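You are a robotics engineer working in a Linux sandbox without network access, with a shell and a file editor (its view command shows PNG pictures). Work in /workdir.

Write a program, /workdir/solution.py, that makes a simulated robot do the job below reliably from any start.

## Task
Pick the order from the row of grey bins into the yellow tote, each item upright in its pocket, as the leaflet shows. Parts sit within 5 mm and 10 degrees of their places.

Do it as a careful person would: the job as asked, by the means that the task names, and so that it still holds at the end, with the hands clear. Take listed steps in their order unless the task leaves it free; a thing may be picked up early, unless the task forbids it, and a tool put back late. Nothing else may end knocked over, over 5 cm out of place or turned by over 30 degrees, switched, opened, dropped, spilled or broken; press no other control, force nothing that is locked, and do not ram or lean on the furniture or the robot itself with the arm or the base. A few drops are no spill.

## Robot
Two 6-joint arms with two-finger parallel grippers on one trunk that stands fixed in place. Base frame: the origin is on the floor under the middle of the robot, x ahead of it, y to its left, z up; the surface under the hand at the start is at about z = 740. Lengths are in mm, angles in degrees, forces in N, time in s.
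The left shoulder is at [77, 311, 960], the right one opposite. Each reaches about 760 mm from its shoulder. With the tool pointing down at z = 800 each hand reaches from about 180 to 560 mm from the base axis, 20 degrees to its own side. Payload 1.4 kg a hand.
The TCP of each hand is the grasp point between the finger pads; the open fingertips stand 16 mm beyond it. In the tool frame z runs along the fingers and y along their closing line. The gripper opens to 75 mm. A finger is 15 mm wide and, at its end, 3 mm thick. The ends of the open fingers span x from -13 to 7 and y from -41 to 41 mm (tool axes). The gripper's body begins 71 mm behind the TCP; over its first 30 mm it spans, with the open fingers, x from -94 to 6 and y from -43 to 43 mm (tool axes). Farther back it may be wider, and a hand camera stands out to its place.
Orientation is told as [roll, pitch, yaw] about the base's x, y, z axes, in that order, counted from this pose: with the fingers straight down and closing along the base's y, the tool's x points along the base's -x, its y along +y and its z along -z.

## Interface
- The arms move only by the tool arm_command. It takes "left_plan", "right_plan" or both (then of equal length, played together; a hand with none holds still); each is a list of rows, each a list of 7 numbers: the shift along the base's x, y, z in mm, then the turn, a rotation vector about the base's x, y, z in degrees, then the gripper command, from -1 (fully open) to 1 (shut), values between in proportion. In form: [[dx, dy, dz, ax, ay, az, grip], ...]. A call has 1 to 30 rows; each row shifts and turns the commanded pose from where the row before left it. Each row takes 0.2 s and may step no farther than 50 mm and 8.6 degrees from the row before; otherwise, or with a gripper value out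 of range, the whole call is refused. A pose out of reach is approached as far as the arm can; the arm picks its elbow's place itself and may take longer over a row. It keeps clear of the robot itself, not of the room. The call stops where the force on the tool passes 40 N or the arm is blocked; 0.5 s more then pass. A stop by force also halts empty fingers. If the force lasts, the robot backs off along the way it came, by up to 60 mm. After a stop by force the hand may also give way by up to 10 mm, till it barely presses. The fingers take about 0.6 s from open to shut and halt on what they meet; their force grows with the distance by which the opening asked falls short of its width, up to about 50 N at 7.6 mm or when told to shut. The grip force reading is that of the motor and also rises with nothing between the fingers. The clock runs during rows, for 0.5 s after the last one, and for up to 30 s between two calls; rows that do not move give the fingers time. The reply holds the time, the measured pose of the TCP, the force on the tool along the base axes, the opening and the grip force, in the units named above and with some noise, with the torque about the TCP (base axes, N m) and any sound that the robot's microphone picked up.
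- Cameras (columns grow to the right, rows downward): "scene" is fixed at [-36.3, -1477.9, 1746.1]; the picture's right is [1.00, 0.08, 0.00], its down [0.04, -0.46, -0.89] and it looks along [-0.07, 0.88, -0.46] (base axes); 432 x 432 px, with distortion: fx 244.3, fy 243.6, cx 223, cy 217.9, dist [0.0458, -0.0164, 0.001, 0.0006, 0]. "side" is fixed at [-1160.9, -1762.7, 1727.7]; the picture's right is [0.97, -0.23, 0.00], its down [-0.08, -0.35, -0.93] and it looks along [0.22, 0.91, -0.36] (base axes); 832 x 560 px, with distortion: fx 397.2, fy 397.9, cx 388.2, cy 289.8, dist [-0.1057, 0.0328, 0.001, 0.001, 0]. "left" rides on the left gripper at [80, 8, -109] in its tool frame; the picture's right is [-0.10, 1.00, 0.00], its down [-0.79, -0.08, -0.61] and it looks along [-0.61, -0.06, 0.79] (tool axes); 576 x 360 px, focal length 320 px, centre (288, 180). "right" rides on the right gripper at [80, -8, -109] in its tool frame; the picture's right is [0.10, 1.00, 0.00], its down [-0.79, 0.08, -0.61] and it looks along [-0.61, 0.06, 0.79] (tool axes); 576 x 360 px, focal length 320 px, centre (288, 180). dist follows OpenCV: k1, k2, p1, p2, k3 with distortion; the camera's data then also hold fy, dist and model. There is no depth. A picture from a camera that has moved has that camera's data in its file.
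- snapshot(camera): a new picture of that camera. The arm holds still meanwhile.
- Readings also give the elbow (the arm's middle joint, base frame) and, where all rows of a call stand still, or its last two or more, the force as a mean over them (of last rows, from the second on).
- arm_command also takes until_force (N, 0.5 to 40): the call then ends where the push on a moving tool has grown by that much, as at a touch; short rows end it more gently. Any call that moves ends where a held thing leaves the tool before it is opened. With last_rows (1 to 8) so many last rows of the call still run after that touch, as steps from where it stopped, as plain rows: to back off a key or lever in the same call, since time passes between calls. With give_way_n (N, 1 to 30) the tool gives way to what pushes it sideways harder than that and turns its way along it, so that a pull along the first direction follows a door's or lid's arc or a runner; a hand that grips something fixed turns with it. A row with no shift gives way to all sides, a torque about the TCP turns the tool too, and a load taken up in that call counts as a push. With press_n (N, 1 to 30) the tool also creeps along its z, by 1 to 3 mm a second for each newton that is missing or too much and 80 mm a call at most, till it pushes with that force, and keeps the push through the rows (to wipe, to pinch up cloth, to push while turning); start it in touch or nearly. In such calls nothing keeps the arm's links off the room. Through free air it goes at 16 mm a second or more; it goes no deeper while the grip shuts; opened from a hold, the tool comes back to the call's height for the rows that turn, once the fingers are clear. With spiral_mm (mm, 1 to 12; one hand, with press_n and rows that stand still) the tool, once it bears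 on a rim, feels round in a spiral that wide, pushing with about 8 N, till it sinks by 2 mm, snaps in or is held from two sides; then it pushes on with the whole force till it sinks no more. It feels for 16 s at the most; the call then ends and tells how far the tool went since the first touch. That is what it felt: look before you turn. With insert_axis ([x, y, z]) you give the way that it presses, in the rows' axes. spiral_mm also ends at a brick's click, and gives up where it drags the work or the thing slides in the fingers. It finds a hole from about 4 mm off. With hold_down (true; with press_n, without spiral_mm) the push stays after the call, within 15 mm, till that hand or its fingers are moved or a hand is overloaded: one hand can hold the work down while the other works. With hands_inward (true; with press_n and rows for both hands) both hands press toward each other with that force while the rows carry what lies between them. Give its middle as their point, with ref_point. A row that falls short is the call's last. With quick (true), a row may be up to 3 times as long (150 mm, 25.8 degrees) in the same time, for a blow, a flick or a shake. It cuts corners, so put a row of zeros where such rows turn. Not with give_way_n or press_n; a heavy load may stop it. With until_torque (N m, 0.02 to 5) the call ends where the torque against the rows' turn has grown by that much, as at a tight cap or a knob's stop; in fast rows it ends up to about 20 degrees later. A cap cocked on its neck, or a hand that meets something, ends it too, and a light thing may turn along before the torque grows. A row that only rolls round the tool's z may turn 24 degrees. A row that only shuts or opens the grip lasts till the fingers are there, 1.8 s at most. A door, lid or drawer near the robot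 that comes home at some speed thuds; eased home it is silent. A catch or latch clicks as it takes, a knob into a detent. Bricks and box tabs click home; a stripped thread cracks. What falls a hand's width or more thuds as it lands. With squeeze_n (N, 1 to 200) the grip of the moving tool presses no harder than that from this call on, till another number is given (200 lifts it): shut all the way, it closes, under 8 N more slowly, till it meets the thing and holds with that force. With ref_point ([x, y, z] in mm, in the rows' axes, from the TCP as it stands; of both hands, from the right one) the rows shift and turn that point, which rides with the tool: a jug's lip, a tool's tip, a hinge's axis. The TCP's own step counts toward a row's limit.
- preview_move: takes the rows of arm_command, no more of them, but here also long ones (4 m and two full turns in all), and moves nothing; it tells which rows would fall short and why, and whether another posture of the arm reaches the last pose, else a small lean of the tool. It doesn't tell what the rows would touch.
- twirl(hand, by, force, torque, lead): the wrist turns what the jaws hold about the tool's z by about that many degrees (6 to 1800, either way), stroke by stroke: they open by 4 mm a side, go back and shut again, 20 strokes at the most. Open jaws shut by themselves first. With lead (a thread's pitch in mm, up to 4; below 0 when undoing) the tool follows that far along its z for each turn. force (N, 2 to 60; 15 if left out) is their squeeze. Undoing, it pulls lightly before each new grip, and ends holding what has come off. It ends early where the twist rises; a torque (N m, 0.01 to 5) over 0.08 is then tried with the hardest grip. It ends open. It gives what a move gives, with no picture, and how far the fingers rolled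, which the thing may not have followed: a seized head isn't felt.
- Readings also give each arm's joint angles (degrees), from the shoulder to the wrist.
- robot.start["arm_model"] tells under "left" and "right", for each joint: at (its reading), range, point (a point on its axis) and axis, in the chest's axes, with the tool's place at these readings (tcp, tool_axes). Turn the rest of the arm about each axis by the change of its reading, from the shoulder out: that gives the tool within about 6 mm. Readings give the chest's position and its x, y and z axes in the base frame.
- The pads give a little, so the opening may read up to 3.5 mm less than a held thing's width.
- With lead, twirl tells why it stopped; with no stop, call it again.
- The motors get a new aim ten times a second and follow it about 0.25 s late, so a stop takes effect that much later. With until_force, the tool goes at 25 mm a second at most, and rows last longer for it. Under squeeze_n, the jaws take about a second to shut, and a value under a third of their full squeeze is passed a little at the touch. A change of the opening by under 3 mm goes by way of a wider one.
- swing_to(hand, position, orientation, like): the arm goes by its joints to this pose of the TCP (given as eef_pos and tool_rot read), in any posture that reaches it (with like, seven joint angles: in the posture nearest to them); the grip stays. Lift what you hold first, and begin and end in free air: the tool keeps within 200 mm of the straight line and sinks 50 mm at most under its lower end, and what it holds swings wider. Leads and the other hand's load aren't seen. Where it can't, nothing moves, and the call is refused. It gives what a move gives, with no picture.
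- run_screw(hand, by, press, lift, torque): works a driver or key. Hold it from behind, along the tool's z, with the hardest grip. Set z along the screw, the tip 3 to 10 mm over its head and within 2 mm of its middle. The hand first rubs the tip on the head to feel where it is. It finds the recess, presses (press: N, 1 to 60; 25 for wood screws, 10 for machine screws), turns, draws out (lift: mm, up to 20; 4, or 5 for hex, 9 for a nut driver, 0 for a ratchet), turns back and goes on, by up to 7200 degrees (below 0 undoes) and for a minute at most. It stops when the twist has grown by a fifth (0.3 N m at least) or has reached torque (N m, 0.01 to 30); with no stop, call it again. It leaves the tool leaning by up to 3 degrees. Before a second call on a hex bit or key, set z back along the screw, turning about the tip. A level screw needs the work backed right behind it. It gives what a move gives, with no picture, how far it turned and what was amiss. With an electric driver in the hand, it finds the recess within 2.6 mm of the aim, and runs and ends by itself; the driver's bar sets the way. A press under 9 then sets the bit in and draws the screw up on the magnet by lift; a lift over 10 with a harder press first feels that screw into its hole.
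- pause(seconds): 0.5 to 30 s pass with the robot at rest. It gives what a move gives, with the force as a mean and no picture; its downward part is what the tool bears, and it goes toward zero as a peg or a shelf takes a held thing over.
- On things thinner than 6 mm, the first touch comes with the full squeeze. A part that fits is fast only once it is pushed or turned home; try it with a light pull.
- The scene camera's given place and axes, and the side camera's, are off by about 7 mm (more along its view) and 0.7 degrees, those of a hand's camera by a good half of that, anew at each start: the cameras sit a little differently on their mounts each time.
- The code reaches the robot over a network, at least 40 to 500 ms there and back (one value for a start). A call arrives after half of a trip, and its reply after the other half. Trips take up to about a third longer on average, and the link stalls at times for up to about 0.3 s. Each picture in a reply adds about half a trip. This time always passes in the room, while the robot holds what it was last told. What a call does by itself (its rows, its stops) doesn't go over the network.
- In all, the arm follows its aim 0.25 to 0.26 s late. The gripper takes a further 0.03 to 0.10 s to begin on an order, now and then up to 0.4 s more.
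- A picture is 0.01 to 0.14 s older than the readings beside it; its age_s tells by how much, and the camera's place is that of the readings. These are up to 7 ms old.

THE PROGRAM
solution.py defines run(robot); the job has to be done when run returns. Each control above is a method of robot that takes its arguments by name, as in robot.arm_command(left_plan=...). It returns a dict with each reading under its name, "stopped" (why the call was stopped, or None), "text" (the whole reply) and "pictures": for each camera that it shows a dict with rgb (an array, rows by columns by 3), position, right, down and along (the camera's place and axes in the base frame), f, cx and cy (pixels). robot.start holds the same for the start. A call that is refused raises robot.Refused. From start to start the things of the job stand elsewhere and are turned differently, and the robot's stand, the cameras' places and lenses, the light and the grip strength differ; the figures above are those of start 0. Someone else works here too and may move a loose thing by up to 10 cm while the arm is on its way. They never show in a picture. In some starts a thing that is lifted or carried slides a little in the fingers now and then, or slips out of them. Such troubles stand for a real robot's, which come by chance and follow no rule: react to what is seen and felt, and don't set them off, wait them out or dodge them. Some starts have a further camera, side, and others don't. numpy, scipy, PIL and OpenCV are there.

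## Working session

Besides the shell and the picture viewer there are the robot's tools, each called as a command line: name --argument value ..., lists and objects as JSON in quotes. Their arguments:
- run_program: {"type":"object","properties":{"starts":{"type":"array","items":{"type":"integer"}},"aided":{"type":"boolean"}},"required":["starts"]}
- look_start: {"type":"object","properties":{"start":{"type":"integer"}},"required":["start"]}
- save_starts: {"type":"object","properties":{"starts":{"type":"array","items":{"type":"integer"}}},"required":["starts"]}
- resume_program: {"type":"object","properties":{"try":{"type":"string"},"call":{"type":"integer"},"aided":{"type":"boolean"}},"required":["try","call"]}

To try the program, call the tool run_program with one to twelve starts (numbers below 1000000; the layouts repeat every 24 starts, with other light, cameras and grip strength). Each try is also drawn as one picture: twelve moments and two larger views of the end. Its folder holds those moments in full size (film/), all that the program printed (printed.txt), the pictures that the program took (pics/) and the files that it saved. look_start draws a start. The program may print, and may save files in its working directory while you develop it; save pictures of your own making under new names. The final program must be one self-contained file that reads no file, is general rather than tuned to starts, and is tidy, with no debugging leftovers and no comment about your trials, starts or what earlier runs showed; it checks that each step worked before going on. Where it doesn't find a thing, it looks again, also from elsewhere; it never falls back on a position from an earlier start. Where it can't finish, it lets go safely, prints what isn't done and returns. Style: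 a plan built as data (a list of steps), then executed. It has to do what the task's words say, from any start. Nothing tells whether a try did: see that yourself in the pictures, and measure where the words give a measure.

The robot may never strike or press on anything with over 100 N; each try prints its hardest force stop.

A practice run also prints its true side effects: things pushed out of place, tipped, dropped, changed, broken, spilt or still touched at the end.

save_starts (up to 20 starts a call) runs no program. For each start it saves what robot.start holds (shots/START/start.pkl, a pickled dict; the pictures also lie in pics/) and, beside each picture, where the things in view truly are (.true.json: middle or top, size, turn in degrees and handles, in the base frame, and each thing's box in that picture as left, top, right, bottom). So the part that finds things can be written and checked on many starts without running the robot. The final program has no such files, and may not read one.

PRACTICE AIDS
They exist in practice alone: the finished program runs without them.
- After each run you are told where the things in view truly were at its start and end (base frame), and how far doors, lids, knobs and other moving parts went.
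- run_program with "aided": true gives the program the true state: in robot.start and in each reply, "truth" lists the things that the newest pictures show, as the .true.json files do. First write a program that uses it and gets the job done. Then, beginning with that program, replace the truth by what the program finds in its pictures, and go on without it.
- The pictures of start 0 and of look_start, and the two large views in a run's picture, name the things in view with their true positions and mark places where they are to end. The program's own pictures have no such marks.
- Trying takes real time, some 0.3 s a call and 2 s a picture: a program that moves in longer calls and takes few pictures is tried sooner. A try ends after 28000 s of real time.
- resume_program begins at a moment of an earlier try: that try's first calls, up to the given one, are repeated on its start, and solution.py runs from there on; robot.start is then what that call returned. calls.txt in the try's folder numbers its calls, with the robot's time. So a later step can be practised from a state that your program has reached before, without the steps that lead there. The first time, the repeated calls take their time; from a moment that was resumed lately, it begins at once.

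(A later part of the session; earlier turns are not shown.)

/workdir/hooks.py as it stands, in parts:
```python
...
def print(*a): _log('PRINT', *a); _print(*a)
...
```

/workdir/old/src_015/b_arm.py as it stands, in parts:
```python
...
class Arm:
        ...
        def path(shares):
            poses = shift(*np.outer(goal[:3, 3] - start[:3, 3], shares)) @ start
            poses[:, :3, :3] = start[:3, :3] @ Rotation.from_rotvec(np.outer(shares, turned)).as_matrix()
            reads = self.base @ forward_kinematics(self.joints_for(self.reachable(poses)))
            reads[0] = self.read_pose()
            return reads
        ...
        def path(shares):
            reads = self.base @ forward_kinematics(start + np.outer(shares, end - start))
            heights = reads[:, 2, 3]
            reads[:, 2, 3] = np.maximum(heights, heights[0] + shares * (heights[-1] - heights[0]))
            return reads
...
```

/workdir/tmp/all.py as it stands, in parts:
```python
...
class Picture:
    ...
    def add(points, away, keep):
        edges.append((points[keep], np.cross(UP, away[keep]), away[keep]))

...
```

```bash
cd /workdir && ls runs/032_start103 runs/032_start103/pics | head -20; ls runs/032_start103/pics | tail -5; cat > check_end.py <<'EOF'
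import re, sys, numpy as np
K={'vitamin jar':[(-2,1),(-1,1),(0,-1)],'fairy light box':[(1,1),(2,1)],'mint tin':[(-2,-1),(-1,-1),(0,1)],'crayon box':[(1,-1),(2,-1)]}
Z={'vitamin jar':789,'mint tin':789,'fairy light box':791,'crayon box':792}
for line in open(sys.argv[1]):
    if not line.strip(): continue
    s,rest=line.split(':',1)
    T=[(n.strip(),np.array([float(a),float(b),float(c)]),float(t)) for n,a,b,c,t in re.findall(r'([a-z ]+?) middle \[([-\d.]+), ([-\d.]+), ([-\d.]+)\], turned ([-\d.]+)',rest)]
    tote=[t for t in T if t[0]=='order tote'][0]
    a=np.radians(tote[2]); R=np.array([[np.cos(a),-np.sin(a)],[np.sin(a),np.cos(a)]])
    used=set(); worst=0; wa=0; bad=[]
    for n,p,t in T:
        if n not in K: continue
        l=(p[:2]-tote[1][:2])@R
        d=[np.linalg.norm(l-np.array([c*69,r*43])) for c,r in K[n]]
        i=int(np.argmin(d)); used.add(K[n][i]); worst=max(worst,d[i])
        if d[i]>5 or abs(p[2]-Z[n])>1: bad.append((n,p,d[i]))
        if 'box' in n:
            per=90 if 'fairy' in n else 180
            wa=max(wa,abs((t-tote[2]+per/2)%per-per/2))
    print(s,len(used),'pockets filled; worst %.1f mm, %.0f deg'%(worst,wa),bad)
EOF
cat > /tmp/end032.txt <<'EOF'
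100: order tote middle [532.0, -45.0, 762.0], turned 84.0 degrees; mint tin middle [562.0, -187.0, 789.0], turned -178.0 degrees; mint tin middle [487.0, -41.0, 789.0], turned -46.0 degrees; vitamin jar middle [481.0, -109.0, 789.0], turned 43.0 degrees; crayon box middle [581.0, 18.0, 792.0], turned -95.0 degrees; crayon box middle [586.0, 87.0, 792.0], turned -95.0 degrees; vitamin jar middle [573.0, -49.0, 789.0], turned 72.0 degrees; vitamin jar middle [474.0, -178.0, 789.0], turned 38.0 degrees; mint tin middle [566.0, -118.0, 789.0], turned -106.0 degrees; fairy light box middle [495.0, 28.0, 791.0], turned 175.0 degrees; fairy light box middle [503.0, 95.0, 791.0], turned -96.0 degrees
101: order tote middle [597.0, -34.0, 762.0], turned -82.0 degrees; mint tin middle [534.0, 97.0, 789.0], turned -152.0 degrees; mint tin middle [638.0, -27.0, 789.0], turned 144.0 degrees; vitamin jar middle [553.0, -39.0, 789.0], turned -105.0 degrees; crayon box middle [563.0, -108.0, 792.0], turned 98.0 degrees; crayon box middle [574.0, -176.0, 792.0], turned 98.0 degrees; vitamin jar middle [619.0, 109.0, 789.0], turned -103.0 degrees; vitamin jar middle [631.0, 40.0, 789.0], turned -157.0 degrees; mint tin middle [543.0, 30.0, 789.0], turned -97.0 degrees; fairy light box middle [648.0, -96.0, 791.0], turned 98.0 degrees; fairy light box middle [659.0, -165.0, 791.0], turned -172.0 degrees
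102: order tote middle [624.0, -35.0, 762.0], turned -91.0 degrees; mint tin middle [666.0, -37.0, 789.0], turned 45.0 degrees; mint tin middle [583.0, 102.0, 789.0], turned 0.0 degrees; vitamin jar middle [667.0, 101.0, 789.0], turned -118.0 degrees; crayon box middle [578.0, -103.0, 792.0], turned 89.0 degrees; crayon box middle [578.0, -172.0, 792.0], turned -90.0 degrees; vitamin jar middle [579.0, -35.0, 789.0], turned 29.0 degrees; vitamin jar middle [666.0, 34.0, 789.0], turned 115.0 degrees; mint tin middle [581.0, 33.0, 789.0], turned -86.0 degrees; fairy light box middle [664.0, -105.0, 791.0], turned 89.0 degrees; fairy light box middle [664.0, -173.0, 791.0], turned 89.0 degrees
103: order tote middle [612.0, 91.0, 762.0], turned -88.0 degrees; mint tin middle [654.0, 94.0, 789.0], turned -84.0 degrees; mint tin middle [565.0, 227.0, 789.0], turned 172.0 degrees; vitamin jar middle [649.0, 230.0, 789.0], turned 165.0 degrees; crayon box middle [570.0, 22.0, 792.0], turned -88.0 degrees; vitamin jar middle [569.0, 92.0, 789.0], turned -70.0 degrees; vitamin jar middle [652.0, 161.0, 789.0], turned -103.0 degrees; mint tin middle [566.0, 159.0, 789.0], turned -48.0 degrees; fairy light box middle [656.0, 23.0, 791.0], turned -178.0 degrees; fairy light box middle [658.0, -45.0, 791.0], turned -89.0 degrees
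104: order tote middle [683.0, 26.0, 762.0], turned -82.0 degrees; mint tin middle [725.0, 32.0, 789.0], turned -85.0 degrees; mint tin middle [620.0, 156.0, 789.0], turned -130.0 degrees; vitamin jar middle [639.0, 20.0, 789.0], turned -72.0 degrees; crayon box middle [649.0, -49.0, 792.0], turned -82.0 degrees; crayon box middle [659.0, -118.0, 792.0], turned -83.0 degrees; vitamin jar middle [715.0, 100.0, 789.0], turned 68.0 degrees; vitamin jar middle [705.0, 169.0, 789.0], turned 73.0 degrees; mint tin middle [630.0, 89.0, 789.0], turned -78.0 degrees; fairy light box middle [734.0, -36.0, 791.0], turned 98.0 degrees; fairy light box middle [743.0, -106.0, 791.0], turned -82.0 degrees
105: order tote middle [629.0, 108.0, 762.0], turned -88.0 degrees; mint tin middle [581.0, 246.0, 789.0], turned -21.0 degrees; mint tin middle [583.0, 178.0, 789.0], turned -178.0 degrees; vitamin jar middle [667.0, 249.0, 789.0], turned -99.0 degrees; crayon box middle [587.0, 36.0, 792.0], turned -88.0 degrees; crayon box middle [591.0, -29.0, 792.0], turned 92.0 degrees; vitamin jar middle [586.0, 108.0, 789.0], turned 173.0 degrees; vitamin jar middle [669.0, 180.0, 789.0], turned 78.0 degrees; mint tin middle [671.0, 111.0, 789.0], turned -47.0 degrees; fairy light box middle [673.0, 41.0, 791.0], turned 2.0 degrees; fairy light box middle [675.0, -27.0, 791.0], turned 92.0 degrees
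106: order tote middle [595.0, 24.0, 762.0], turned 92.0 degrees; mint tin middle [551.0, 24.0, 789.0], turned 115.0 degrees; mint tin middle [639.0, -45.0, 789.0], turned -129.0 degrees; vitamin jar middle [554.0, -116.0, 789.0], turned -55.0 degrees; crayon box middle [632.0, 161.0, 792.0], turned -88.0 degrees; crayon box middle [635.0, 93.0, 792.0], turned 92.0 degrees; vitamin jar middle [636.0, 24.0, 789.0], turned -116.0 degrees; vitamin jar middle [552.0, -47.0, 789.0], turned 66.0 degrees; mint tin middle [640.0, -115.0, 789.0], turned -173.0 degrees; fairy light box middle [548.0, 92.0, 791.0], turned 2.0 degrees; fairy light box middle [546.0, 160.0, 791.0], turned -89.0 degrees
107: order tote middle [612.0, -3.0, 762.0], turned -95.0 degrees; mint tin middle [654.0, -7.0, 789.0], turned -101.0 degrees; mint tin middle [574.0, 68.0, 789.0], turned 16.0 degrees; vitamin jar middle [567.0, 1.0, 789.0], turned -30.0 degrees; crayon box middle [562.0, -69.0, 792.0], turned -96.0 degrees; crayon box middle [555.0, -136.0, 792.0], turned 85.0 degrees; vitamin jar middle [659.0, 61.0, 789.0], turned 30.0 degrees; vitamin jar middle [667.0, 131.0, 789.0], turned 54.0 degrees; mint tin middle [580.0, 137.0, 789.0], turned 52.0 degrees; fairy light box middle [641.0, -144.0, 791.0], turned 175.0 degrees; fairy light box middle [648.0, -76.0, 791.0], turned -94.0 degrees
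108: order tote middle [627.0, 0.0, 762.0], turned -86.0 degrees; mint tin middle [573.0, 136.0, 789.0], turned -149.0 degrees; mint tin middle [669.0, 4.0, 789.0], turned 169.0 degrees; vitamin jar middle [663.0, 71.0, 789.0], turned 132.0 degrees; crayon box middle [592.0, -139.0, 792.0], turned -85.0 degrees; crayon box middle [587.0, -71.0, 792.0], turned -86.0 degrees; vitamin jar middle [582.0, -2.0, 789.0], turned -115.0 degrees; vitamin jar middle [659.0, 141.0, 789.0], turned 82.0 degrees; mint tin middle [578.0, 65.0, 789.0], turned -35.0 degrees; fairy light box middle [677.0, -133.0, 791.0], turned -86.0 degrees; fairy light box middle [672.0, -65.0, 791.0], turned 94.0 degrees
109: order tote middle [592.0, -33.0, 762.0], turned 89.0 degrees; mint tin middle [629.0, -172.0, 789.0], turned -79.0 degrees; mint tin middle [548.0, -33.0, 789.0], turned -69.0 degrees; vitamin jar middle [545.0, -168.0, 789.0], turned -163.0 degrees; crayon box middle [635.0, 33.0, 792.0], turned 89.0 degrees; crayon box middle [637.0, 104.0, 792.0], turned -92.0 degrees; vitamin jar middle [545.0, -101.0, 789.0], turned -137.0 degrees; vitamin jar middle [633.0, -34.0, 789.0], turned 143.0 degrees; mint tin middle [632.0, -104.0, 789.0], turned -26.0 degrees; fairy light box middle [551.0, 107.0, 791.0], turned -92.0 degrees; fairy light box middle [549.0, 38.0, 791.0], turned -91.0 degrees
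110: order tote middle [589.0, 132.0, 762.0], turned -93.0 degrees; mint tin middle [549.0, 205.0, 789.0], turned 37.0 degrees; mint tin middle [553.0, 274.0, 789.0], turned -179.0 degrees; vitamin jar middle [638.0, 268.0, 789.0], turned 139.0 degrees; crayon box middle [543.0, 65.0, 792.0], turned 87.0 degrees; crayon box middle [537.0, -3.0, 792.0], turned 87.0 degrees; vitamin jar middle [545.0, 135.0, 789.0], turned -92.0 degrees; vitamin jar middle [634.0, 200.0, 789.0], turned 51.0 degrees; mint tin middle [631.0, 131.0, 789.0], turned -79.0 degrees; fairy light box middle [627.0, 60.0, 791.0], turned -93.0 degrees; fairy light box middle [624.0, -9.0, 791.0], turned -3.0 degrees
111: order tote middle [598.0, -29.0, 762.0], turned -100.0 degrees; mint tin middle [579.0, 116.0, 789.0], turned -155.0 degrees; mint tin middle [567.0, 46.0, 789.0], turned 81.0 degrees; vitamin jar middle [554.0, -21.0, 789.0], turned 85.0 degrees; crayon box middle [543.0, -90.0, 792.0], turned 80.0 degrees; crayon box middle [529.0, -159.0, 792.0], turned 80.0 degrees; vitamin jar middle [651.0, 32.0, 789.0], turned 175.0 degrees; vitamin jar middle [664.0, 100.0, 789.0], turned 55.0 degrees; mint tin middle [639.0, -36.0, 789.0], turned -142.0 degrees; fairy light box middle [628.0, -106.0, 791.0], turned 80.0 degrees; fairy light box middle [615.0, -173.0, 791.0], turned -100.0 degrees
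EOF
python3 check_end.py /tmp/end032.txt; for d in runs/032_*; do echo "$d: $(cat $d/printed.txt | tr '\n' '|')"; done
```

```text
runs/032_start103:
calls.txt
film
film.png
pics
printed.txt
solution.py

runs/032_start103/pics:
000_left.json
000_left.png
000_right.json
000_right.png
000_scene.json
000_scene.png
000_side.json
000_side.png
003_left.json
003_left.png
004_left.json
521_right.png
529_right.json
529_right.png
530_right.json
530_right.png
100 10 pockets filled; worst 3.3 mm, 1 deg []
101 10 pockets filled; worst 2.5 mm, 0 deg []
102 10 pockets filled; worst 2.7 mm, 1 deg []
103 9 pockets filled; worst 2.5 mm, 1 deg []
104 10 pockets filled; worst 2.2 mm, 1 deg []
105 10 pockets filled; worst 2.6 mm, 0 deg []
106 10 pockets filled; worst 3.8 mm, 1 deg []
107 10 pockets filled; worst 2.3 mm, 1 deg []
108 10 pockets filled; worst 3.0 mm, 1 deg []
109 10 pockets filled; worst 3.6 mm, 1 deg []
110 10 pockets filled; worst 2.1 mm, 0 deg []
111 10 pockets filled; worst 3.1 mm, 0 deg []
runs/032_start100: put vitamin jar 3 into its pocket: the vitamin jar is not where it was seen|
runs/032_start101: 
runs/032_start102: 
runs/032_start103: put vitamin jar 1 into its pocket: the vitamin jar is not where it was seen|
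runs/032_start104: 
runs/032_start105: 
runs/032_start106: 
runs/032_start107: put vitamin jar 3 into its pocket: the vitamin jar is not where it was seen|
runs/032_start108: 
runs/032_start109: 
runs/032_start110: 
runs/032_start111: 
```

```bash
cd /workdir && cat > lastpics.py <<'EOF'
import sys, glob, cv2, numpy as np, os
run=sys.argv[1]
tiles=[]
for d in sorted(glob.glob(f'runs/{run}_start*')):
    ps=sorted(glob.glob(d+'/pics/*.png'), key=lambda p:(int(os.path.basename(p).split('_')[0])))
    ps=[p for p in ps if 'left' in p or 'right' in p]
    im=cv2.imread(ps[-1])[::-1,::-1].copy()
    cv2.putText(im,d.split('start')[1]+' '+os.path.basename(ps[-1]),(5,20),0,0.6,(0,0,255),2)
    tiles.append(im)
while len(tiles)%3: tiles.append(np.zeros_like(tiles[0]))
cv2.imwrite(f'/tmp/last_{run}.png',np.vstack([np.hstack(tiles[i:i+3]) for i in range(0,len(tiles),3)]))
EOF
python3 lastpics.py 032
```

```text
(no output)
```

View /tmp/last_032.png

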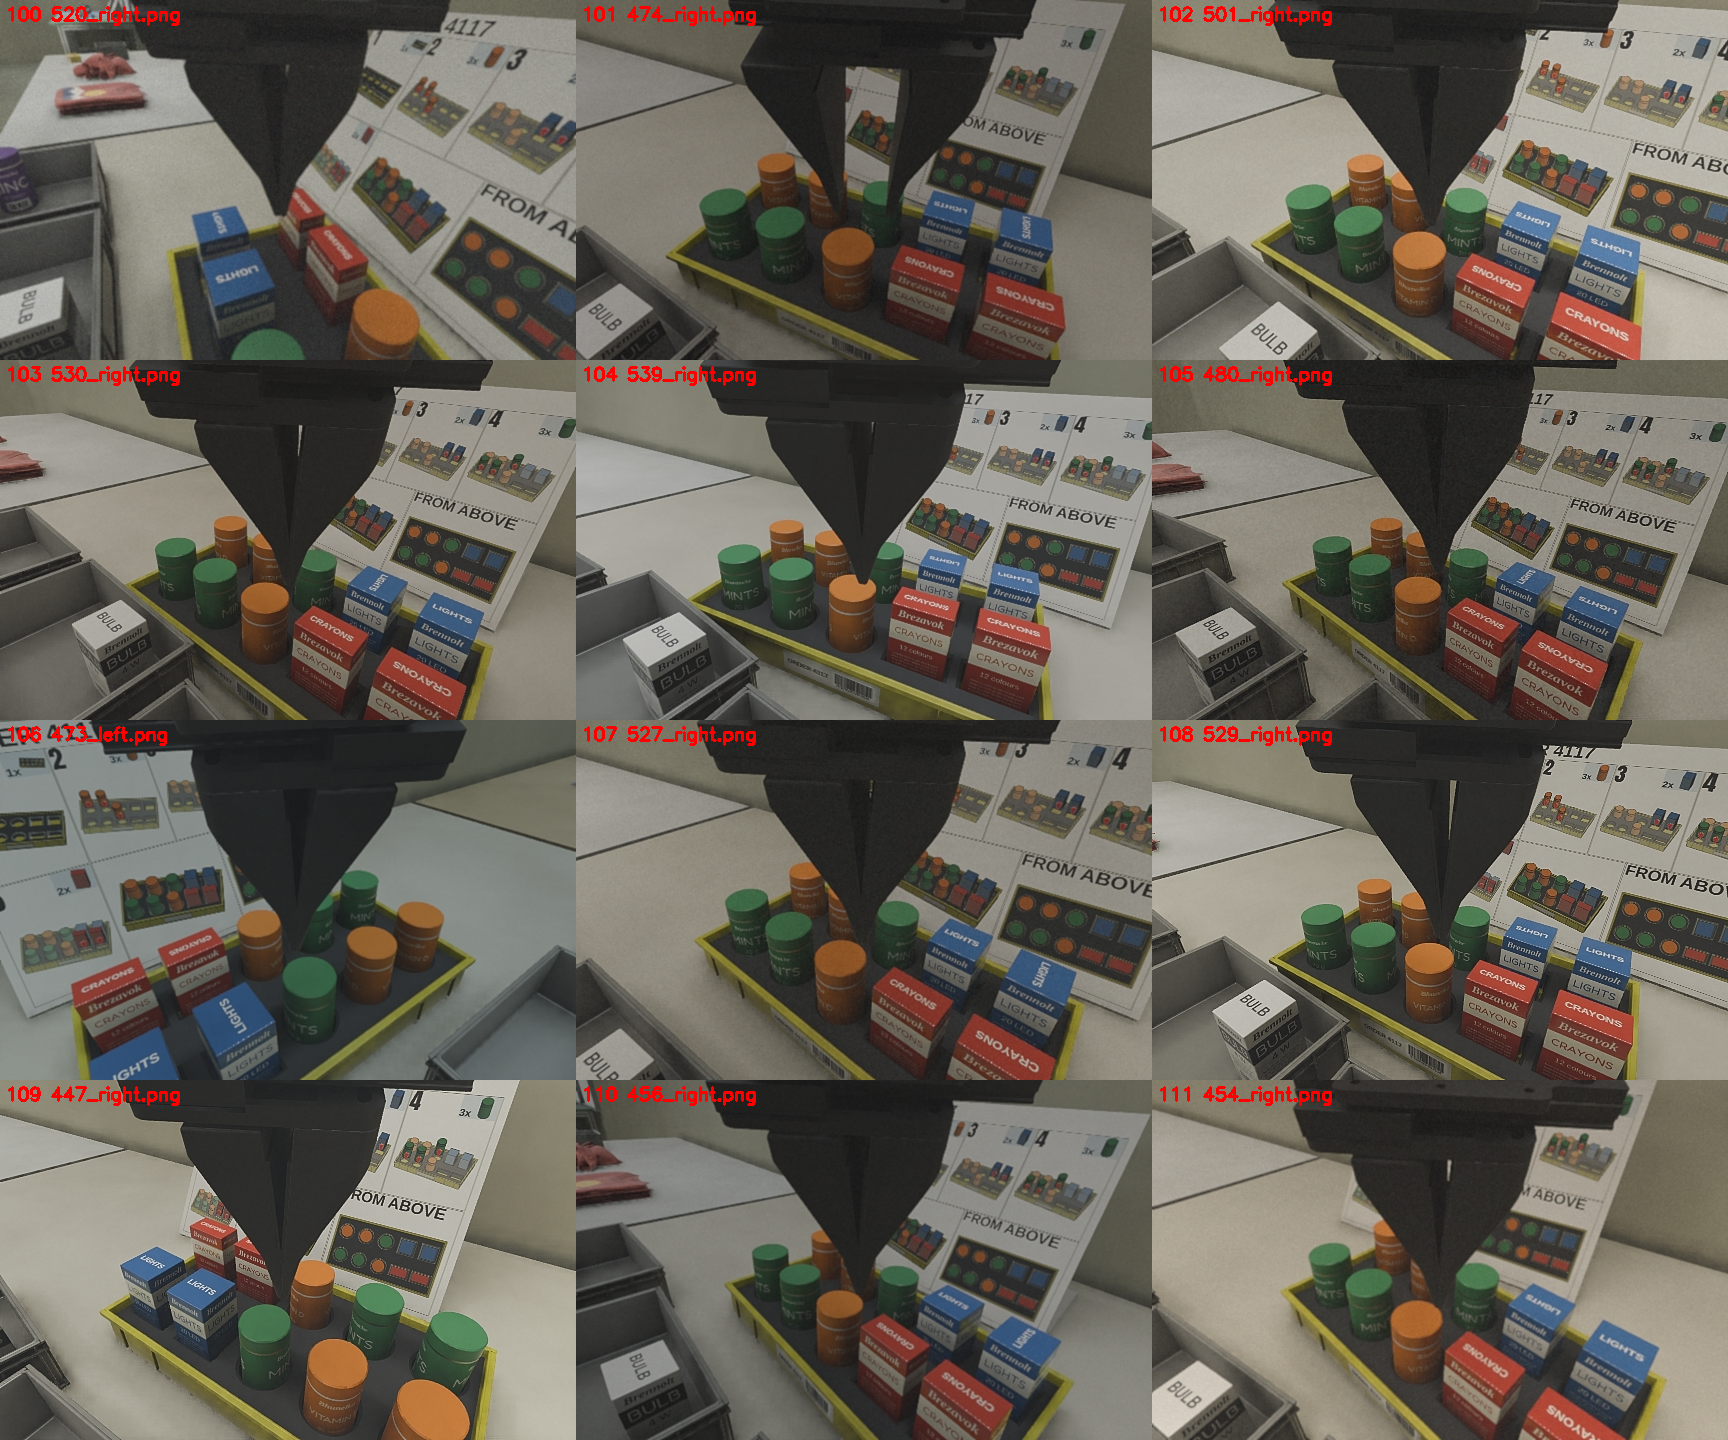

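run_program --starts '[112,113,114,115,116,117,118,119,120,121,122,123]'

```text
start 112: the program ran to its end; ended at 604 s after 397 calls; force stops 0; side effects: none; picture: runs/033_start112/film.png
truly, at the start (base frame, mm): order tote middle [586.0, 65.0, 762.0], turned -95.0 degrees; mint tin middle [639.0, -209.0, 783.0], turned 0.0 degrees; mint tin middle [323.0, -38.0, 787.0], turned 70.0 degrees; vitamin jar middle [646.0, 321.0, 783.0], turned 54.0 degrees; crayon box middle [449.0, -302.0, 790.0], turned -104.0 degrees; crayon box middle [334.0, -285.0, 786.0], turned -83.0 degrees; vitamin jar middle [556.0, 518.0, 783.0], turned -167.0 degrees; vitamin jar middle [333.0, 319.0, 787.0], turned 112.0 degrees; mint tin middle [404.0, -60.0, 787.0], turned -157.0 degrees; fairy light box middle [360.0, 205.0, 789.0], turned 76.0 degrees; fairy light box middle [342.0, 124.0, 789.0], turned -86.0 degrees; second pick bin middle [373.0, 173.0, 772.0], turned -85.0 degrees; bulb box middle [409.0, 133.0, 783.0], turned -83.0 degrees; first pick bin middle [378.0, 390.0, 772.0], turned -90.0 degrees; zinc jar middle [343.0, 431.0, 787.0], turned -70.0 degrees; chalk box middle [494.0, -400.0, 786.0], turned -98.0 degrees
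truly, at the end (base frame, mm): order tote middle [586.0, 65.0, 762.0], turned -95.0 degrees; mint tin middle [550.0, 136.0, 789.0], turned 64.0 degrees; mint tin middle [557.0, 207.0, 789.0], turned 31.0 degrees; vitamin jar middle [641.0, 199.0, 789.0], turned 12.0 degrees; crayon box middle [537.0, -1.0, 792.0], turned -96.0 degrees; crayon box middle [531.0, -70.0, 792.0], turned 85.0 degrees; vitamin jar middle [634.0, 130.0, 789.0], turned -165.0 degrees; vitamin jar middle [542.0, 70.0, 789.0], turned 39.0 degrees; mint tin middle [628.0, 62.0, 789.0], turned -166.0 degrees; fairy light box middle [621.0, -7.0, 791.0], turned 84.0 degrees; fairy light box middle [615.0, -76.0, 791.0], turned -95.0 degrees; first pick bin middle [378.0, 390.0, 772.0], turned -90.0 degrees; chalk box middle [494.0, -400.0, 786.0], turned -98.0 degrees; fourth pick bin middle [471.0, -350.0, 772.0], turned -102.0 degrees; second pick bin middle [373.0, 173.0, 772.0], turned -85.0 degrees; liquorice tin middle [325.0, -115.0, 787.0], turned -140.0 degrees

start 113: the program ran to its end; ended at 971 s after 540 calls; force stops 0; side effects: none; picture: runs/033_start113/film.png
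truly, at the start (base frame, mm): order tote middle [715.0, -27.0, 762.0], turned -90.0 degrees; mint tin middle [741.0, -265.0, 783.0], turned 152.0 degrees; mint tin middle [490.0, -158.0, 787.0], turned -124.0 degrees; vitamin jar middle [726.0, 370.0, 783.0], turned 128.0 degrees; crayon box middle [487.0, -304.0, 790.0], turned -146.0 degrees; crayon box middle [563.0, -498.0, 786.0], turned -42.0 degrees; vitamin jar middle [458.0, 305.0, 787.0], turned -12.0 degrees; vitamin jar middle [594.0, 259.0, 783.0], turned 66.0 degrees; mint tin middle [418.0, -83.0, 787.0], turned -158.0 degrees; fairy light box middle [382.0, 49.0, 785.0], turned -4.0 degrees; fairy light box middle [443.0, 64.0, 789.0], turned -90.0 degrees; zinc jar middle [425.0, 395.0, 787.0], turned -68.0 degrees; first pick bin middle [461.0, 355.0, 772.0], turned -89.0 degrees; chalk box middle [508.0, -376.0, 786.0], turned -82.0 degrees; fourth pick bin middle [472.0, -334.0, 772.0], turned -86.0 degrees; liquorice tin middle [422.0, -160.0, 787.0], turned -137.0 degrees
truly, at the end (base frame, mm): order tote middle [675.0, -29.0, 762.0], turned -91.0 degrees; mint tin middle [717.0, -30.0, 789.0], turned 167.0 degrees; mint tin middle [633.0, 41.0, 789.0], turned -166.0 degrees; vitamin jar middle [721.0, 110.0, 789.0], turned 90.0 degrees; crayon box middle [629.0, -98.0, 792.0], turned -91.0 degrees; crayon box middle [628.0, -165.0, 792.0], turned -91.0 degrees; vitamin jar middle [631.0, -27.0, 789.0], turned -68.0 degrees; vitamin jar middle [719.0, 40.0, 789.0], turned 82.0 degrees; mint tin middle [635.0, 112.0, 789.0], turned -137.0 degrees; fairy light box middle [715.0, -99.0, 791.0], turned -1.0 degrees; fairy light box middle [714.0, -166.0, 791.0], turned -91.0 degrees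; zinc jar middle [425.0, 395.0, 787.0], turned -68.0 degrees; chalk box middle [508.0, -376.0, 786.0], turned -82.0 degrees; first pick bin middle [461.0, 355.0, 772.0], turned -89.0 degrees; fourth pick bin middle [472.0, -334.0, 772.0], turned -86.0 degrees; liquorice tin middle [422.0, -160.0, 787.0], turned -137.0 degrees
put mint tin 2 into its pocket: the mint tin is not where it was seen

start 114: the program ran to its end; ended at 781 s after 440 calls; force stops 0; side effects: none; picture: runs/033_start114/film.png
truly, at the start (base frame, mm): order tote middle [503.0, -90.0, 762.0], turned -93.0 degrees; mint tin middle [238.0, -147.0, 787.0], turned -92.0 degrees; mint tin middle [312.0, -225.0, 787.0], turned -119.0 degrees; vitamin jar middle [284.0, 244.0, 787.0], turned 11.0 degrees; crayon box middle [353.0, -510.0, 790.0], turned 175.0 degrees; crayon box middle [363.0, -334.0, 786.0], turned 23.0 degrees; vitamin jar middle [440.0, 450.0, 783.0], turned -19.0 degrees; vitamin jar middle [475.0, 327.0, 783.0], turned 45.0 degrees; mint tin middle [307.0, -141.0, 787.0], turned -37.0 degrees; fairy light box middle [474.0, 151.0, 785.0], turned 156.0 degrees; fairy light box middle [297.0, 102.0, 789.0], turned -18.0 degrees; zinc jar middle [259.0, 317.0, 787.0], turned -67.0 degrees; first pick bin middle [295.0, 277.0, 772.0], turned -88.0 degrees; liquorice tin middle [245.0, -232.0, 787.0], turned -132.0 degrees; third pick bin middle [276.0, -184.0, 772.0], turned -85.0 degrees; bulb box middle [307.0, 5.0, 783.0], turned -93.0 degrees
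truly, at the end (base frame, mm): order tote middle [503.0, -90.0, 762.0], turned -93.0 degrees; mint tin middle [463.0, -19.0, 789.0], turned -32.0 degrees; mint tin middle [544.0, -92.0, 789.0], turned -56.0 degrees; vitamin jar middle [548.0, -25.0, 789.0], turned 1.0 degrees; crayon box middle [455.0, -156.0, 792.0], turned -93.0 degrees; crayon box middle [452.0, -226.0, 792.0], turned 87.0 degrees; vitamin jar middle [551.0, 46.0, 789.0], turned -80.0 degrees; vitamin jar middle [459.0, -89.0, 789.0], turned -12.0 degrees; mint tin middle [466.0, 49.0, 789.0], turned -157.0 degrees; fairy light box middle [541.0, -161.0, 791.0], turned 87.0 degrees; fairy light box middle [537.0, -229.0, 791.0], turned -3.0 degrees; chalk box middle [419.0, -521.0, 786.0], turned -81.0 degrees; zinc jar middle [259.0, 317.0, 787.0], turned -67.0 degrees; fourth pick bin middle [383.0, -480.0, 772.0], turned -85.0 degrees; first pick bin middle [295.0, 277.0, 772.0], turned -88.0 degrees; liquorice tin middle [245.0, -232.0, 787.0], turned -132.0 degrees
put mint tin 3 into its pocket: the mint tin slipped out of the fingers

start 115: the program ran to its end; ended at 945 s after 482 calls; force stops 0; side effects: none; picture: runs/033_start115/film.png
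truly, at the start (base frame, mm): order tote middle [593.0, 104.0, 762.0], turned 98.0 degrees; mint tin middle [341.0, 25.0, 787.0], turned 175.0 degrees; mint tin middle [419.0, -59.0, 787.0], turned -125.0 degrees; vitamin jar middle [495.0, 514.0, 783.0], turned -111.0 degrees; crayon box middle [355.0, -256.0, 790.0], turned -16.0 degrees; vitamin jar middle [338.0, 382.0, 787.0], turned -91.0 degrees; vitamin jar middle [425.0, 587.0, 783.0], turned -7.0 degrees; mint tin middle [423.0, 26.0, 787.0], turned -43.0 degrees; fairy light box middle [386.0, 234.0, 789.0], turned 109.0 degrees; fairy light box middle [541.0, 373.0, 785.0], turned 144.0 degrees; liquorice tin middle [352.0, -60.0, 787.0], turned -137.0 degrees; bulb box middle [399.0, 164.0, 783.0], turned -84.0 degrees; second pick bin middle [363.0, 204.0, 772.0], turned -86.0 degrees; first pick bin middle [369.0, 428.0, 772.0], turned -87.0 degrees; zinc jar middle [333.0, 467.0, 787.0], turned -67.0 degrees; third pick bin middle [387.0, -14.0, 772.0], turned -90.0 degrees
truly, at the end (base frame, mm): order tote middle [593.0, 104.0, 762.0], turned 98.0 degrees; mint tin middle [549.0, 100.0, 789.0], turned 148.0 degrees; mint tin middle [644.0, 42.0, 789.0], turned -123.0 degrees; vitamin jar middle [634.0, 110.0, 789.0], turned -165.0 degrees; crayon box middle [616.0, 245.0, 792.0], turned 98.0 degrees; crayon box middle [624.0, 179.0, 792.0], turned 98.0 degrees; vitamin jar middle [558.0, 31.0, 789.0], turned -136.0 degrees; vitamin jar middle [569.0, -36.0, 789.0], turned -80.0 degrees; mint tin middle [653.0, -28.0, 789.0], turned -19.0 degrees; fairy light box middle [531.0, 236.0, 791.0], turned 8.0 degrees; fairy light box middle [540.0, 166.0, 791.0], turned 98.0 degrees; first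 pick bin middle [369.0, 428.0, 772.0], turned -87.0 degrees; chalk box middle [405.0, -326.0, 786.0], turned -88.0 degrees; fourth pick bin middle [374.0, -281.0, 772.0], turned -92.0 degrees; second pick bin middle [363.0, 204.0, 772.0], turned -86.0 degrees; balm middle [400.0, -775.0, 771.0], turned -90.0 degrees
put mint tin 3 into its pocket: the mint tin is not where it was seen

start 116: the program ran to its end; ended at 772 s after 509 calls; force stops 0; side effects: none; picture: runs/033_start116/film.png
truly, at the start (base frame, mm): order tote middle [588.0, 45.0, 762.0], turned -89.0 degrees; mint tin middle [415.0, -91.0, 787.0], turned 118.0 degrees; mint tin middle [581.0, -191.0, 783.0], turned -71.0 degrees; crayon box middle [327.0, -277.0, 790.0], turned -87.0 degrees; crayon box middle [331.0, -363.0, 790.0], turned -89.0 degrees; vitamin jar middle [359.0, 400.0, 787.0], turned -93.0 degrees; vitamin jar middle [646.0, 320.0, 783.0], turned -39.0 degrees; mint tin middle [487.0, -251.0, 783.0], turned 4.0 degrees; fairy light box middle [439.0, 221.0, 789.0], turned 29.0 degrees; fairy light box middle [370.0, 132.0, 789.0], turned -11.0 degrees; zinc jar middle [356.0, 486.0, 787.0], turned -69.0 degrees; chalk box middle [399.0, -357.0, 786.0], turned -81.0 degrees; fourth pick bin middle [363.0, -316.0, 772.0], turned -85.0 degrees; first pick bin middle [391.0, 445.0, 772.0], turned -89.0 degrees; liquorice tin middle [333.0, -97.0, 787.0], turned -137.0 degrees; second pick bin middle [400.0, 161.0, 772.0], turned -91.0 degrees
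truly, at the end (base frame, mm): order tote middle [588.0, 45.0, 762.0], turned -89.0 degrees; mint tin middle [630.0, 47.0, 789.0], turned 106.0 degrees; mint tin middle [544.0, 112.0, 789.0], turned 8.0 degrees; vitamin jar middle [628.0, 184.0, 789.0], turned -175.0 degrees; crayon box middle [546.0, -95.0, 792.0], turned -89.0 degrees; crayon box middle [545.0, -23.0, 792.0], turned -89.0 degrees; vitamin jar middle [543.0, 44.0, 789.0], turned -145.0 degrees; vitamin jar middle [631.0, 114.0, 789.0], turned -64.0 degrees; mint tin middle [542.0, 181.0, 789.0], turned -22.0 degrees; fairy light box middle [630.0, -22.0, 791.0], turned 1.0 degrees; fairy light box middle [632.0, -93.0, 791.0], turned 1.0 degrees; first pick bin middle [391.0, 445.0, 772.0], turned -89.0 degrees; chalk box middle [399.0, -357.0, 786.0], turned -81.0 degrees; fourth pick bin middle [363.0, -316.0, 772.0], turned -85.0 degrees; second pick bin middle [400.0, 161.0, 772.0], turned -91.0 degrees; bulb box middle [432.0, 117.0, 783.0], turned -89.0 degrees

start 117: the program ran to its end; ended at 931 s after 511 calls; force stops 0; side effects: none; picture: runs/033_start117/film.png
truly, at the start (base frame, mm): order tote middle [641.0, 74.0, 762.0], turned 81.0 degrees; mint tin middle [393.0, -27.0, 787.0], turned -98.0 degrees; mint tin middle [459.0, -112.0, 787.0], turned -124.0 degrees; vitamin jar middle [655.0, 384.0, 783.0], turned -51.0 degrees; crayon box middle [467.0, -307.0, 790.0], turned -134.0 degrees; crayon box middle [538.0, -305.0, 790.0], turned -10.0 degrees; vitamin jar middle [439.0, 337.0, 787.0], turned -159.0 degrees; vitamin jar middle [573.0, 526.0, 783.0], turned -42.0 degrees; mint tin middle [462.0, -27.0, 787.0], turned -42.0 degrees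; fairy light box middle [426.0, 222.0, 789.0], turned -179.0 degrees; fairy light box middle [570.0, 323.0, 785.0], turned -72.0 degrees; zinc jar middle [400.0, 431.0, 787.0], turned -70.0 degrees; first pick bin middle [435.0, 390.0, 772.0], turned -90.0 degrees; chalk box middle [532.0, -369.0, 786.0], turned -97.0 degrees; fourth pick bin middle [508.0, -319.0, 772.0], turned -100.0 degrees; liquorice tin middle [392.0, -113.0, 787.0], turned -137.0 degrees
truly, at the end (base frame, mm): order tote middle [641.0, 74.0, 762.0], turned 81.0 degrees; mint tin middle [660.0, -71.0, 789.0], turned -141.0 degrees; mint tin middle [671.0, -2.0, 789.0], turned -128.0 degrees; vitamin jar middle [586.0, 14.0, 789.0], turned -70.0 degrees; crayon box middle [693.0, 134.0, 792.0], turned -99.0 degrees; crayon box middle [705.0, 204.0, 792.0], turned 81.0 degrees; vitamin jar middle [577.0, -56.0, 789.0], turned 81.0 degrees; vitamin jar middle [682.0, 67.0, 789.0], turned -63.0 degrees; mint tin middle [598.0, 82.0, 789.0], turned -36.0 degrees; fairy light box middle [608.0, 148.0, 791.0], turned -100.0 degrees; fairy light box middle [619.0, 216.0, 791.0], turned -99.0 degrees; zinc jar middle [400.0, 431.0, 787.0], turned -70.0 degrees; first pick bin middle [435.0, 390.0, 772.0], turned -90.0 degrees; chalk box middle [531.0, -369.0, 786.0], turned -97.0 degrees; fourth pick bin middle [507.0, -319.0, 772.0], turned -100.0 degrees; second pick bin middle [410.0, 153.0, 772.0], turned -94.0 degrees
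put mint tin 2 into its pocket: the mint tin is not where it was seen

start 118: the program ran to its end; ended at 794 s after 456 calls; force stops 0; side effects: none; picture: runs/033_start118/film.png
truly, at the start (base frame, mm): order tote middle [608.0, 91.0, 762.0], turned -82.0 degrees; mint tin middle [327.0, 6.0, 787.0], turned -99.0 degrees; mint tin middle [391.0, -80.0, 787.0], turned -126.0 degrees; vitamin jar middle [504.0, 589.0, 783.0], turned 177.0 degrees; crayon box middle [346.0, -208.0, 790.0], turned -92.0 degrees; crayon box middle [509.0, -457.0, 786.0], turned -23.0 degrees; vitamin jar middle [408.0, 612.0, 783.0], turned 58.0 degrees; vitamin jar middle [613.0, 433.0, 783.0], turned 88.0 degrees; mint tin middle [406.0, 23.0, 787.0], turned 48.0 degrees; fairy light box middle [365.0, 201.0, 789.0], turned -151.0 degrees; fairy light box middle [611.0, 350.0, 785.0], turned -57.0 degrees; liquorice tin middle [324.0, -79.0, 787.0], turned -138.0 degrees; zinc jar middle [343.0, 481.0, 787.0], turned -70.0 degrees; third pick bin middle [360.0, -35.0, 772.0], turned -91.0 degrees; first pick bin middle [378.0, 440.0, 772.0], turned -90.0 degrees; fourth pick bin middle [378.0, -250.0, 772.0], turned -90.0 degrees
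truly, at the end (base frame, mm): order tote middle [608.0, 91.0, 762.0], turned -82.0 degrees; mint tin middle [555.0, 155.0, 789.0], turned -37.0 degrees; mint tin middle [650.0, 97.0, 789.0], turned -127.0 degrees; vitamin jar middle [632.0, 232.0, 789.0], turned 150.0 degrees; crayon box middle [573.0, 18.0, 792.0], turned -82.0 degrees; crayon box middle [583.0, -52.0, 792.0], turned -83.0 degrees; vitamin jar middle [640.0, 165.0, 789.0], turned 17.0 degrees; vitamin jar middle [565.0, 87.0, 789.0], turned 69.0 degrees; mint tin middle [546.0, 222.0, 789.0], turned 81.0 degrees; fairy light box middle [667.0, -40.0, 791.0], turned -173.0 degrees; fairy light box middle [658.0, 28.0, 791.0], turned 8.0 degrees; zinc jar middle [343.0, 481.0, 787.0], turned -70.0 degrees; first pick bin middle [378.0, 440.0, 772.0], turned -90.0 degrees; chalk box middle [411.0, -294.0, 786.0], turned -86.0 degrees; fourth pick bin middle [378.0, -250.0, 772.0], turned -90.0 degrees; second pick bin middle [396.0, 204.0, 772.0], turned -89.0 degrees
put mint tin 1 into its pocket: the mint tin is not where it was seen

start 119: the program ran to its end; ended at 612 s after 386 calls; force stops 0; side effects: none; picture: runs/033_start119/film.png
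truly, at the start (base frame, mm): order tote middle [604.0, 21.0, 762.0], turned -99.0 degrees; mint tin middle [370.0, -8.0, 787.0], turned 102.0 degrees; mint tin middle [417.0, -105.0, 787.0], turned -124.0 degrees; vitamin jar middle [351.0, 346.0, 787.0], turned 113.0 degrees; crayon box middle [460.0, -312.0, 790.0], turned -122.0 degrees; crayon box middle [496.0, -217.0, 786.0], turned 142.0 degrees; vitamin jar middle [586.0, 315.0, 783.0], turned 12.0 degrees; vitamin jar middle [394.0, 441.0, 787.0], turned -128.0 degrees; mint tin middle [283.0, -30.0, 783.0], turned 2.0 degrees; fairy light box middle [496.0, 352.0, 785.0], turned -9.0 degrees; fairy light box middle [343.0, 129.0, 789.0], turned -93.0 degrees; liquorice tin middle [349.0, -106.0, 787.0], turned -137.0 degrees; zinc jar middle [324.0, 433.0, 787.0], turned -64.0 degrees; third pick bin middle [385.0, -61.0, 772.0], turned -90.0 degrees; first pick bin middle [363.0, 395.0, 772.0], turned -85.0 degrees; bulb box middle [411.0, 129.0, 783.0], turned -90.0 degrees
truly, at the end (base frame, mm): order tote middle [604.0, 21.0, 762.0], turned -99.0 degrees; mint tin middle [645.0, 15.0, 789.0], turned 165.0 degrees; mint tin middle [572.0, 97.0, 789.0], turned -132.0 degrees; vitamin jar middle [666.0, 150.0, 789.0], turned 43.0 degrees; crayon box middle [549.0, -42.0, 792.0], turned -99.0 degrees; crayon box middle [541.0, -111.0, 792.0], turned -99.0 degrees; vitamin jar middle [560.0, 28.0, 789.0], turned -20.0 degrees; vitamin jar middle [655.0, 82.0, 789.0], turned -137.0 degrees; mint tin middle [582.0, 164.0, 789.0], turned -18.0 degrees; fairy light box middle [634.0, -52.0, 791.0], turned -9.0 degrees; fairy light box middle [624.0, -121.0, 791.0], turned -99.0 degrees; first pick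 bin middle [363.0, 395.0, 772.0], turned -85.0 degrees; fourth pick bin middle [482.0, -374.0, 772.0], turned -72.0 degrees; chalk box middle [527.0, -406.0, 786.0], turned -68.0 degrees; second pick bin middle [379.0, 173.0, 772.0], turned -92.0 degrees; bulb box middle [411.0, 129.0, 783.0], turned -90.0 degrees

start 120: the program ran to its end; ended at 721 s after 415 calls; force stops 0; side effects: none; picture: runs/033_start120/film.png
truly, at the start (base frame, mm): order tote middle [610.0, 66.0, 762.0], turned -83.0 degrees; mint tin middle [326.0, -31.0, 787.0], turned -96.0 degrees; mint tin middle [565.0, -242.0, 783.0], turned -82.0 degrees; vitamin jar middle [563.0, 345.0, 783.0], turned -173.0 degrees; crayon box middle [317.0, -231.0, 790.0], turned 10.0 degrees; crayon box middle [391.0, -428.0, 786.0], turned -121.0 degrees; vitamin jar middle [347.0, 346.0, 787.0], turned 60.0 degrees; vitamin jar middle [546.0, 428.0, 783.0], turned -144.0 degrees; mint tin middle [401.0, -113.0, 787.0], turned -22.0 degrees; fairy light box middle [413.0, 207.0, 789.0], turned 111.0 degrees; fairy light box middle [334.0, 103.0, 789.0], turned -95.0 degrees; liquorice tin middle [327.0, -117.0, 787.0], turned -135.0 degrees; zinc jar middle [329.0, 448.0, 787.0], turned -73.0 degrees; first pick bin middle [361.0, 405.0, 772.0], turned -94.0 degrees; third pick bin middle [361.0, -71.0, 772.0], turned -88.0 degrees; fourth pick bin middle [365.0, -304.0, 772.0], turned -83.0 degrees
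truly, at the end (base frame, mm): order tote middle [610.0, 66.0, 762.0], turned -83.0 degrees; mint tin middle [559.0, 131.0, 789.0], turned -144.0 degrees; mint tin middle [549.0, 197.0, 789.0], turned -116.0 degrees; vitamin jar middle [635.0, 208.0, 789.0], turned 169.0 degrees; crayon box middle [575.0, -6.0, 792.0], turned 97.0 degrees; crayon box middle [583.0, -77.0, 792.0], turned -83.0 degrees; vitamin jar middle [566.0, 61.0, 789.0], turned -47.0 degrees; vitamin jar middle [643.0, 140.0, 789.0], turned -168.0 degrees; mint tin middle [651.0, 72.0, 789.0], turned -24.0 degrees; fairy light box middle [668.0, -66.0, 791.0], turned 97.0 degrees; fairy light box middle [659.0, 4.0, 791.0], turned -83.0 degrees; zinc jar middle [329.0, 448.0, 787.0], turned -73.0 degrees; first pick bin middle [361.0, 405.0, 772.0], turned -94.0 degrees; chalk box middle [403.0, -343.0, 786.0], turned -79.0 degrees; fourth pick bin middle [365.0, -303.0, 772.0], turned -83.0 degrees; liquorice tin middle [327.0, -117.0, 787.0], turned -135.0 degrees

start 121: the program ran to its end; ended at 950 s after 527 calls; force stops 0; side effects: none; picture: runs/033_start121/film.png
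truly, at the start (base frame, mm): order tote middle [667.0, 143.0, 762.0], turned -89.0 degrees; mint tin middle [432.0, 58.0, 787.0], turned -100.0 degrees; mint tin middle [673.0, -179.0, 783.0], turned -41.0 degrees; vitamin jar middle [457.0, 464.0, 787.0], turned -33.0 degrees; crayon box middle [431.0, -133.0, 790.0], turned 146.0 degrees; crayon box middle [361.0, -330.0, 786.0], turned 176.0 degrees; vitamin jar middle [466.0, 567.0, 787.0], turned -31.0 degrees; vitamin jar middle [710.0, 453.0, 783.0], turned 122.0 degrees; mint tin middle [501.0, 55.0, 787.0], turned -45.0 degrees; fairy light box middle [413.0, 347.0, 789.0], turned -168.0 degrees; fairy light box middle [368.0, 260.0, 789.0], turned 48.0 degrees; zinc jar middle [386.0, 549.0, 787.0], turned -51.0 degrees; chalk box middle [461.0, -244.0, 786.0], turned -86.0 degrees; fourth pick bin middle [428.0, -200.0, 772.0], turned -90.0 degrees; first pick bin middle [432.0, 521.0, 772.0], turned -71.0 degrees; second pick bin middle [402.0, 292.0, 772.0], turned -88.0 degrees
truly, at the end (base frame, mm): order tote middle [627.0, 145.0, 762.0], turned -88.0 degrees; mint tin middle [580.0, 212.0, 789.0], turned -85.0 degrees; mint tin middle [669.0, 147.0, 789.0], turned -18.0 degrees; vitamin jar middle [584.0, 141.0, 789.0], turned -150.0 degrees; crayon box middle [586.0, 75.0, 792.0], turned 92.0 degrees; crayon box middle [589.0, 4.0, 792.0], turned 92.0 degrees; vitamin jar middle [665.0, 284.0, 789.0], turned -60.0 degrees; vitamin jar middle [666.0, 216.0, 789.0], turned 99.0 degrees; mint tin middle [578.0, 279.0, 789.0], turned -48.0 degrees; fairy light box middle [673.0, 79.0, 791.0], turned -88.0 degrees; fairy light box middle [674.0, 9.0, 791.0], turned 93.0 degrees; zinc jar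 middle [386.0, 549.0, 787.0], turned -51.0 degrees; first pick bin middle [432.0, 521.0, 772.0], turned -71.0 degrees; second pick bin middle [402.0, 292.0, 772.0], turned -88.0 degrees; bulb box middle [436.0, 250.0, 783.0], turned -87.0 degrees; chalk box middle [461.0, -244.0, 786.0], turned -86.0 degrees

start 122: the program ran to its end; ended at 786 s after 421 calls; force stops 0; side effects: none; picture: runs/033_start122/film.png
truly, at the start (base frame, mm): order tote middle [626.0, -44.0, 762.0], turned -90.0 degrees; mint tin middle [383.0, -121.0, 787.0], turned -93.0 degrees; mint tin middle [601.0, -336.0, 783.0], turned 23.0 degrees; vitamin jar middle [417.0, 231.0, 787.0], turned 33.0 degrees; crayon box middle [464.0, -553.0, 786.0], turned -15.0 degrees; crayon box middle [375.0, -533.0, 786.0], turned -171.0 degrees; vitamin jar middle [602.0, 225.0, 783.0], turned 3.0 degrees; vitamin jar middle [442.0, 327.0, 787.0], turned -132.0 degrees; mint tin middle [465.0, -140.0, 787.0], turned 157.0 degrees; fairy light box middle [454.0, 113.0, 789.0], turned 131.0 degrees; fairy light box middle [401.0, 31.0, 789.0], turned 178.0 degrees; zinc jar middle [373.0, 324.0, 787.0], turned -69.0 degrees; first pick bin middle [408.0, 284.0, 772.0], turned -89.0 degrees; chalk box middle [461.0, -445.0, 786.0], turned -86.0 degrees; fourth pick bin middle [428.0, -400.0, 772.0], turned -90.0 degrees; liquorice tin middle [388.0, -207.0, 787.0], turned -132.0 degrees
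truly, at the end (base frame, mm): order tote middle [626.0, -44.0, 762.0], turned -90.0 degrees; mint tin middle [584.0, 95.0, 789.0], turned -121.0 degrees; mint tin middle [668.0, -43.0, 789.0], turned 24.0 degrees; vitamin jar middle [582.0, -45.0, 789.0], turned -19.0 degrees; crayon box middle [584.0, -182.0, 792.0], turned 90.0 degrees; crayon box middle [582.0, -112.0, 792.0], turned -90.0 degrees; vitamin jar middle [669.0, 93.0, 789.0], turned 29.0 degrees; vitamin jar middle [668.0, 25.0, 789.0], turned -146.0 degrees; mint tin middle [583.0, 24.0, 789.0], turned -148.0 degrees; fairy light box middle [670.0, -182.0, 791.0], turned 90.0 degrees; fairy light box middle [668.0, -113.0, 791.0], turned -180.0 degrees; zinc jar middle [373.0, 324.0, 787.0], turned -69.0 degrees; chalk box middle [461.0, -445.0, 786.0], turned -86.0 degrees; fourth pick bin middle [428.0, -400.0, 772.0], turned -90.0 degrees; first pick bin middle [408.0, 284.0, 772.0], turned -89.0 degrees; liquorice tin middle [388.0, -207.0, 787.0], turned -132.0 degrees

start 123: the program ran to its end; ended at 751 s after 471 calls; force stops 0; side effects: none; picture: runs/033_start123/film.png
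truly, at the start (base frame, mm): order tote middle [576.0, 164.0, 762.0], turned -92.0 degrees; mint tin middle [340.0, 97.0, 787.0], turned 169.0 degrees; mint tin middle [509.0, -101.0, 783.0], turned 72.0 degrees; vitamin jar middle [601.0, 408.0, 783.0], turned -1.0 degrees; crayon box middle [346.0, -180.0, 790.0], turned 147.0 degrees; crayon box middle [411.0, -361.0, 786.0], turned 122.0 degrees; vitamin jar middle [414.0, 475.0, 787.0], turned -132.0 degrees; vitamin jar middle [584.0, 514.0, 783.0], turned 55.0 degrees; mint tin middle [422.0, 73.0, 787.0], turned 64.0 degrees; fairy light box middle [398.0, 314.0, 789.0], turned 175.0 degrees; fairy light box middle [340.0, 209.0, 789.0], turned -89.0 degrees; liquorice tin middle [350.0, -13.0, 787.0], turned -132.0 degrees; bulb box middle [408.0, 214.0, 783.0], turned -86.0 degrees; third pick bin middle [381.0, 36.0, 772.0], turned -85.0 degrees; second pick bin middle [374.0, 256.0, 772.0], turned -88.0 degrees; fourth pick bin middle [384.0, -192.0, 772.0], turned -94.0 degrees
truly, at the end (base frame, mm): order tote middle [576.0, 164.0, 762.0], turned -92.0 degrees; mint tin middle [535.0, 233.0, 789.0], turned -154.0 degrees; mint tin middle [617.0, 163.0, 789.0], turned 104.0 degrees; vitamin jar middle [622.0, 300.0, 789.0], turned -40.0 degrees; crayon box middle [530.0, 97.0, 792.0], turned 88.0 degrees; vitamin jar middle [532.0, 165.0, 789.0], turned -133.0 degrees; vitamin jar middle [620.0, 231.0, 789.0], turned 25.0 degrees; mint tin middle [536.0, 302.0, 789.0], turned 63.0 degrees; fairy light box middle [614.0, 26.0, 791.0], turned 178.0 degrees; fairy light box middle [616.0, 95.0, 791.0], turned -92.0 degrees; zinc jar middle [348.0, 534.0, 787.0], turned -80.0 degrees; first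 pick bin middle [375.0, 488.0, 772.0], turned -100.0 degrees; chalk box middle [407.0, -262.0, 786.0], turned -70.0 degrees; second pick bin middle [374.0, 256.0, 772.0], turned -88.0 degrees; bulb box middle [408.0, 214.0, 783.0], turned -86.0 degrees; balm middle [400.0, -725.0, 771.0], turned -90.0 degrees
put crayon box 1 into its pocket: the crayon box slipped out of the fingers
```

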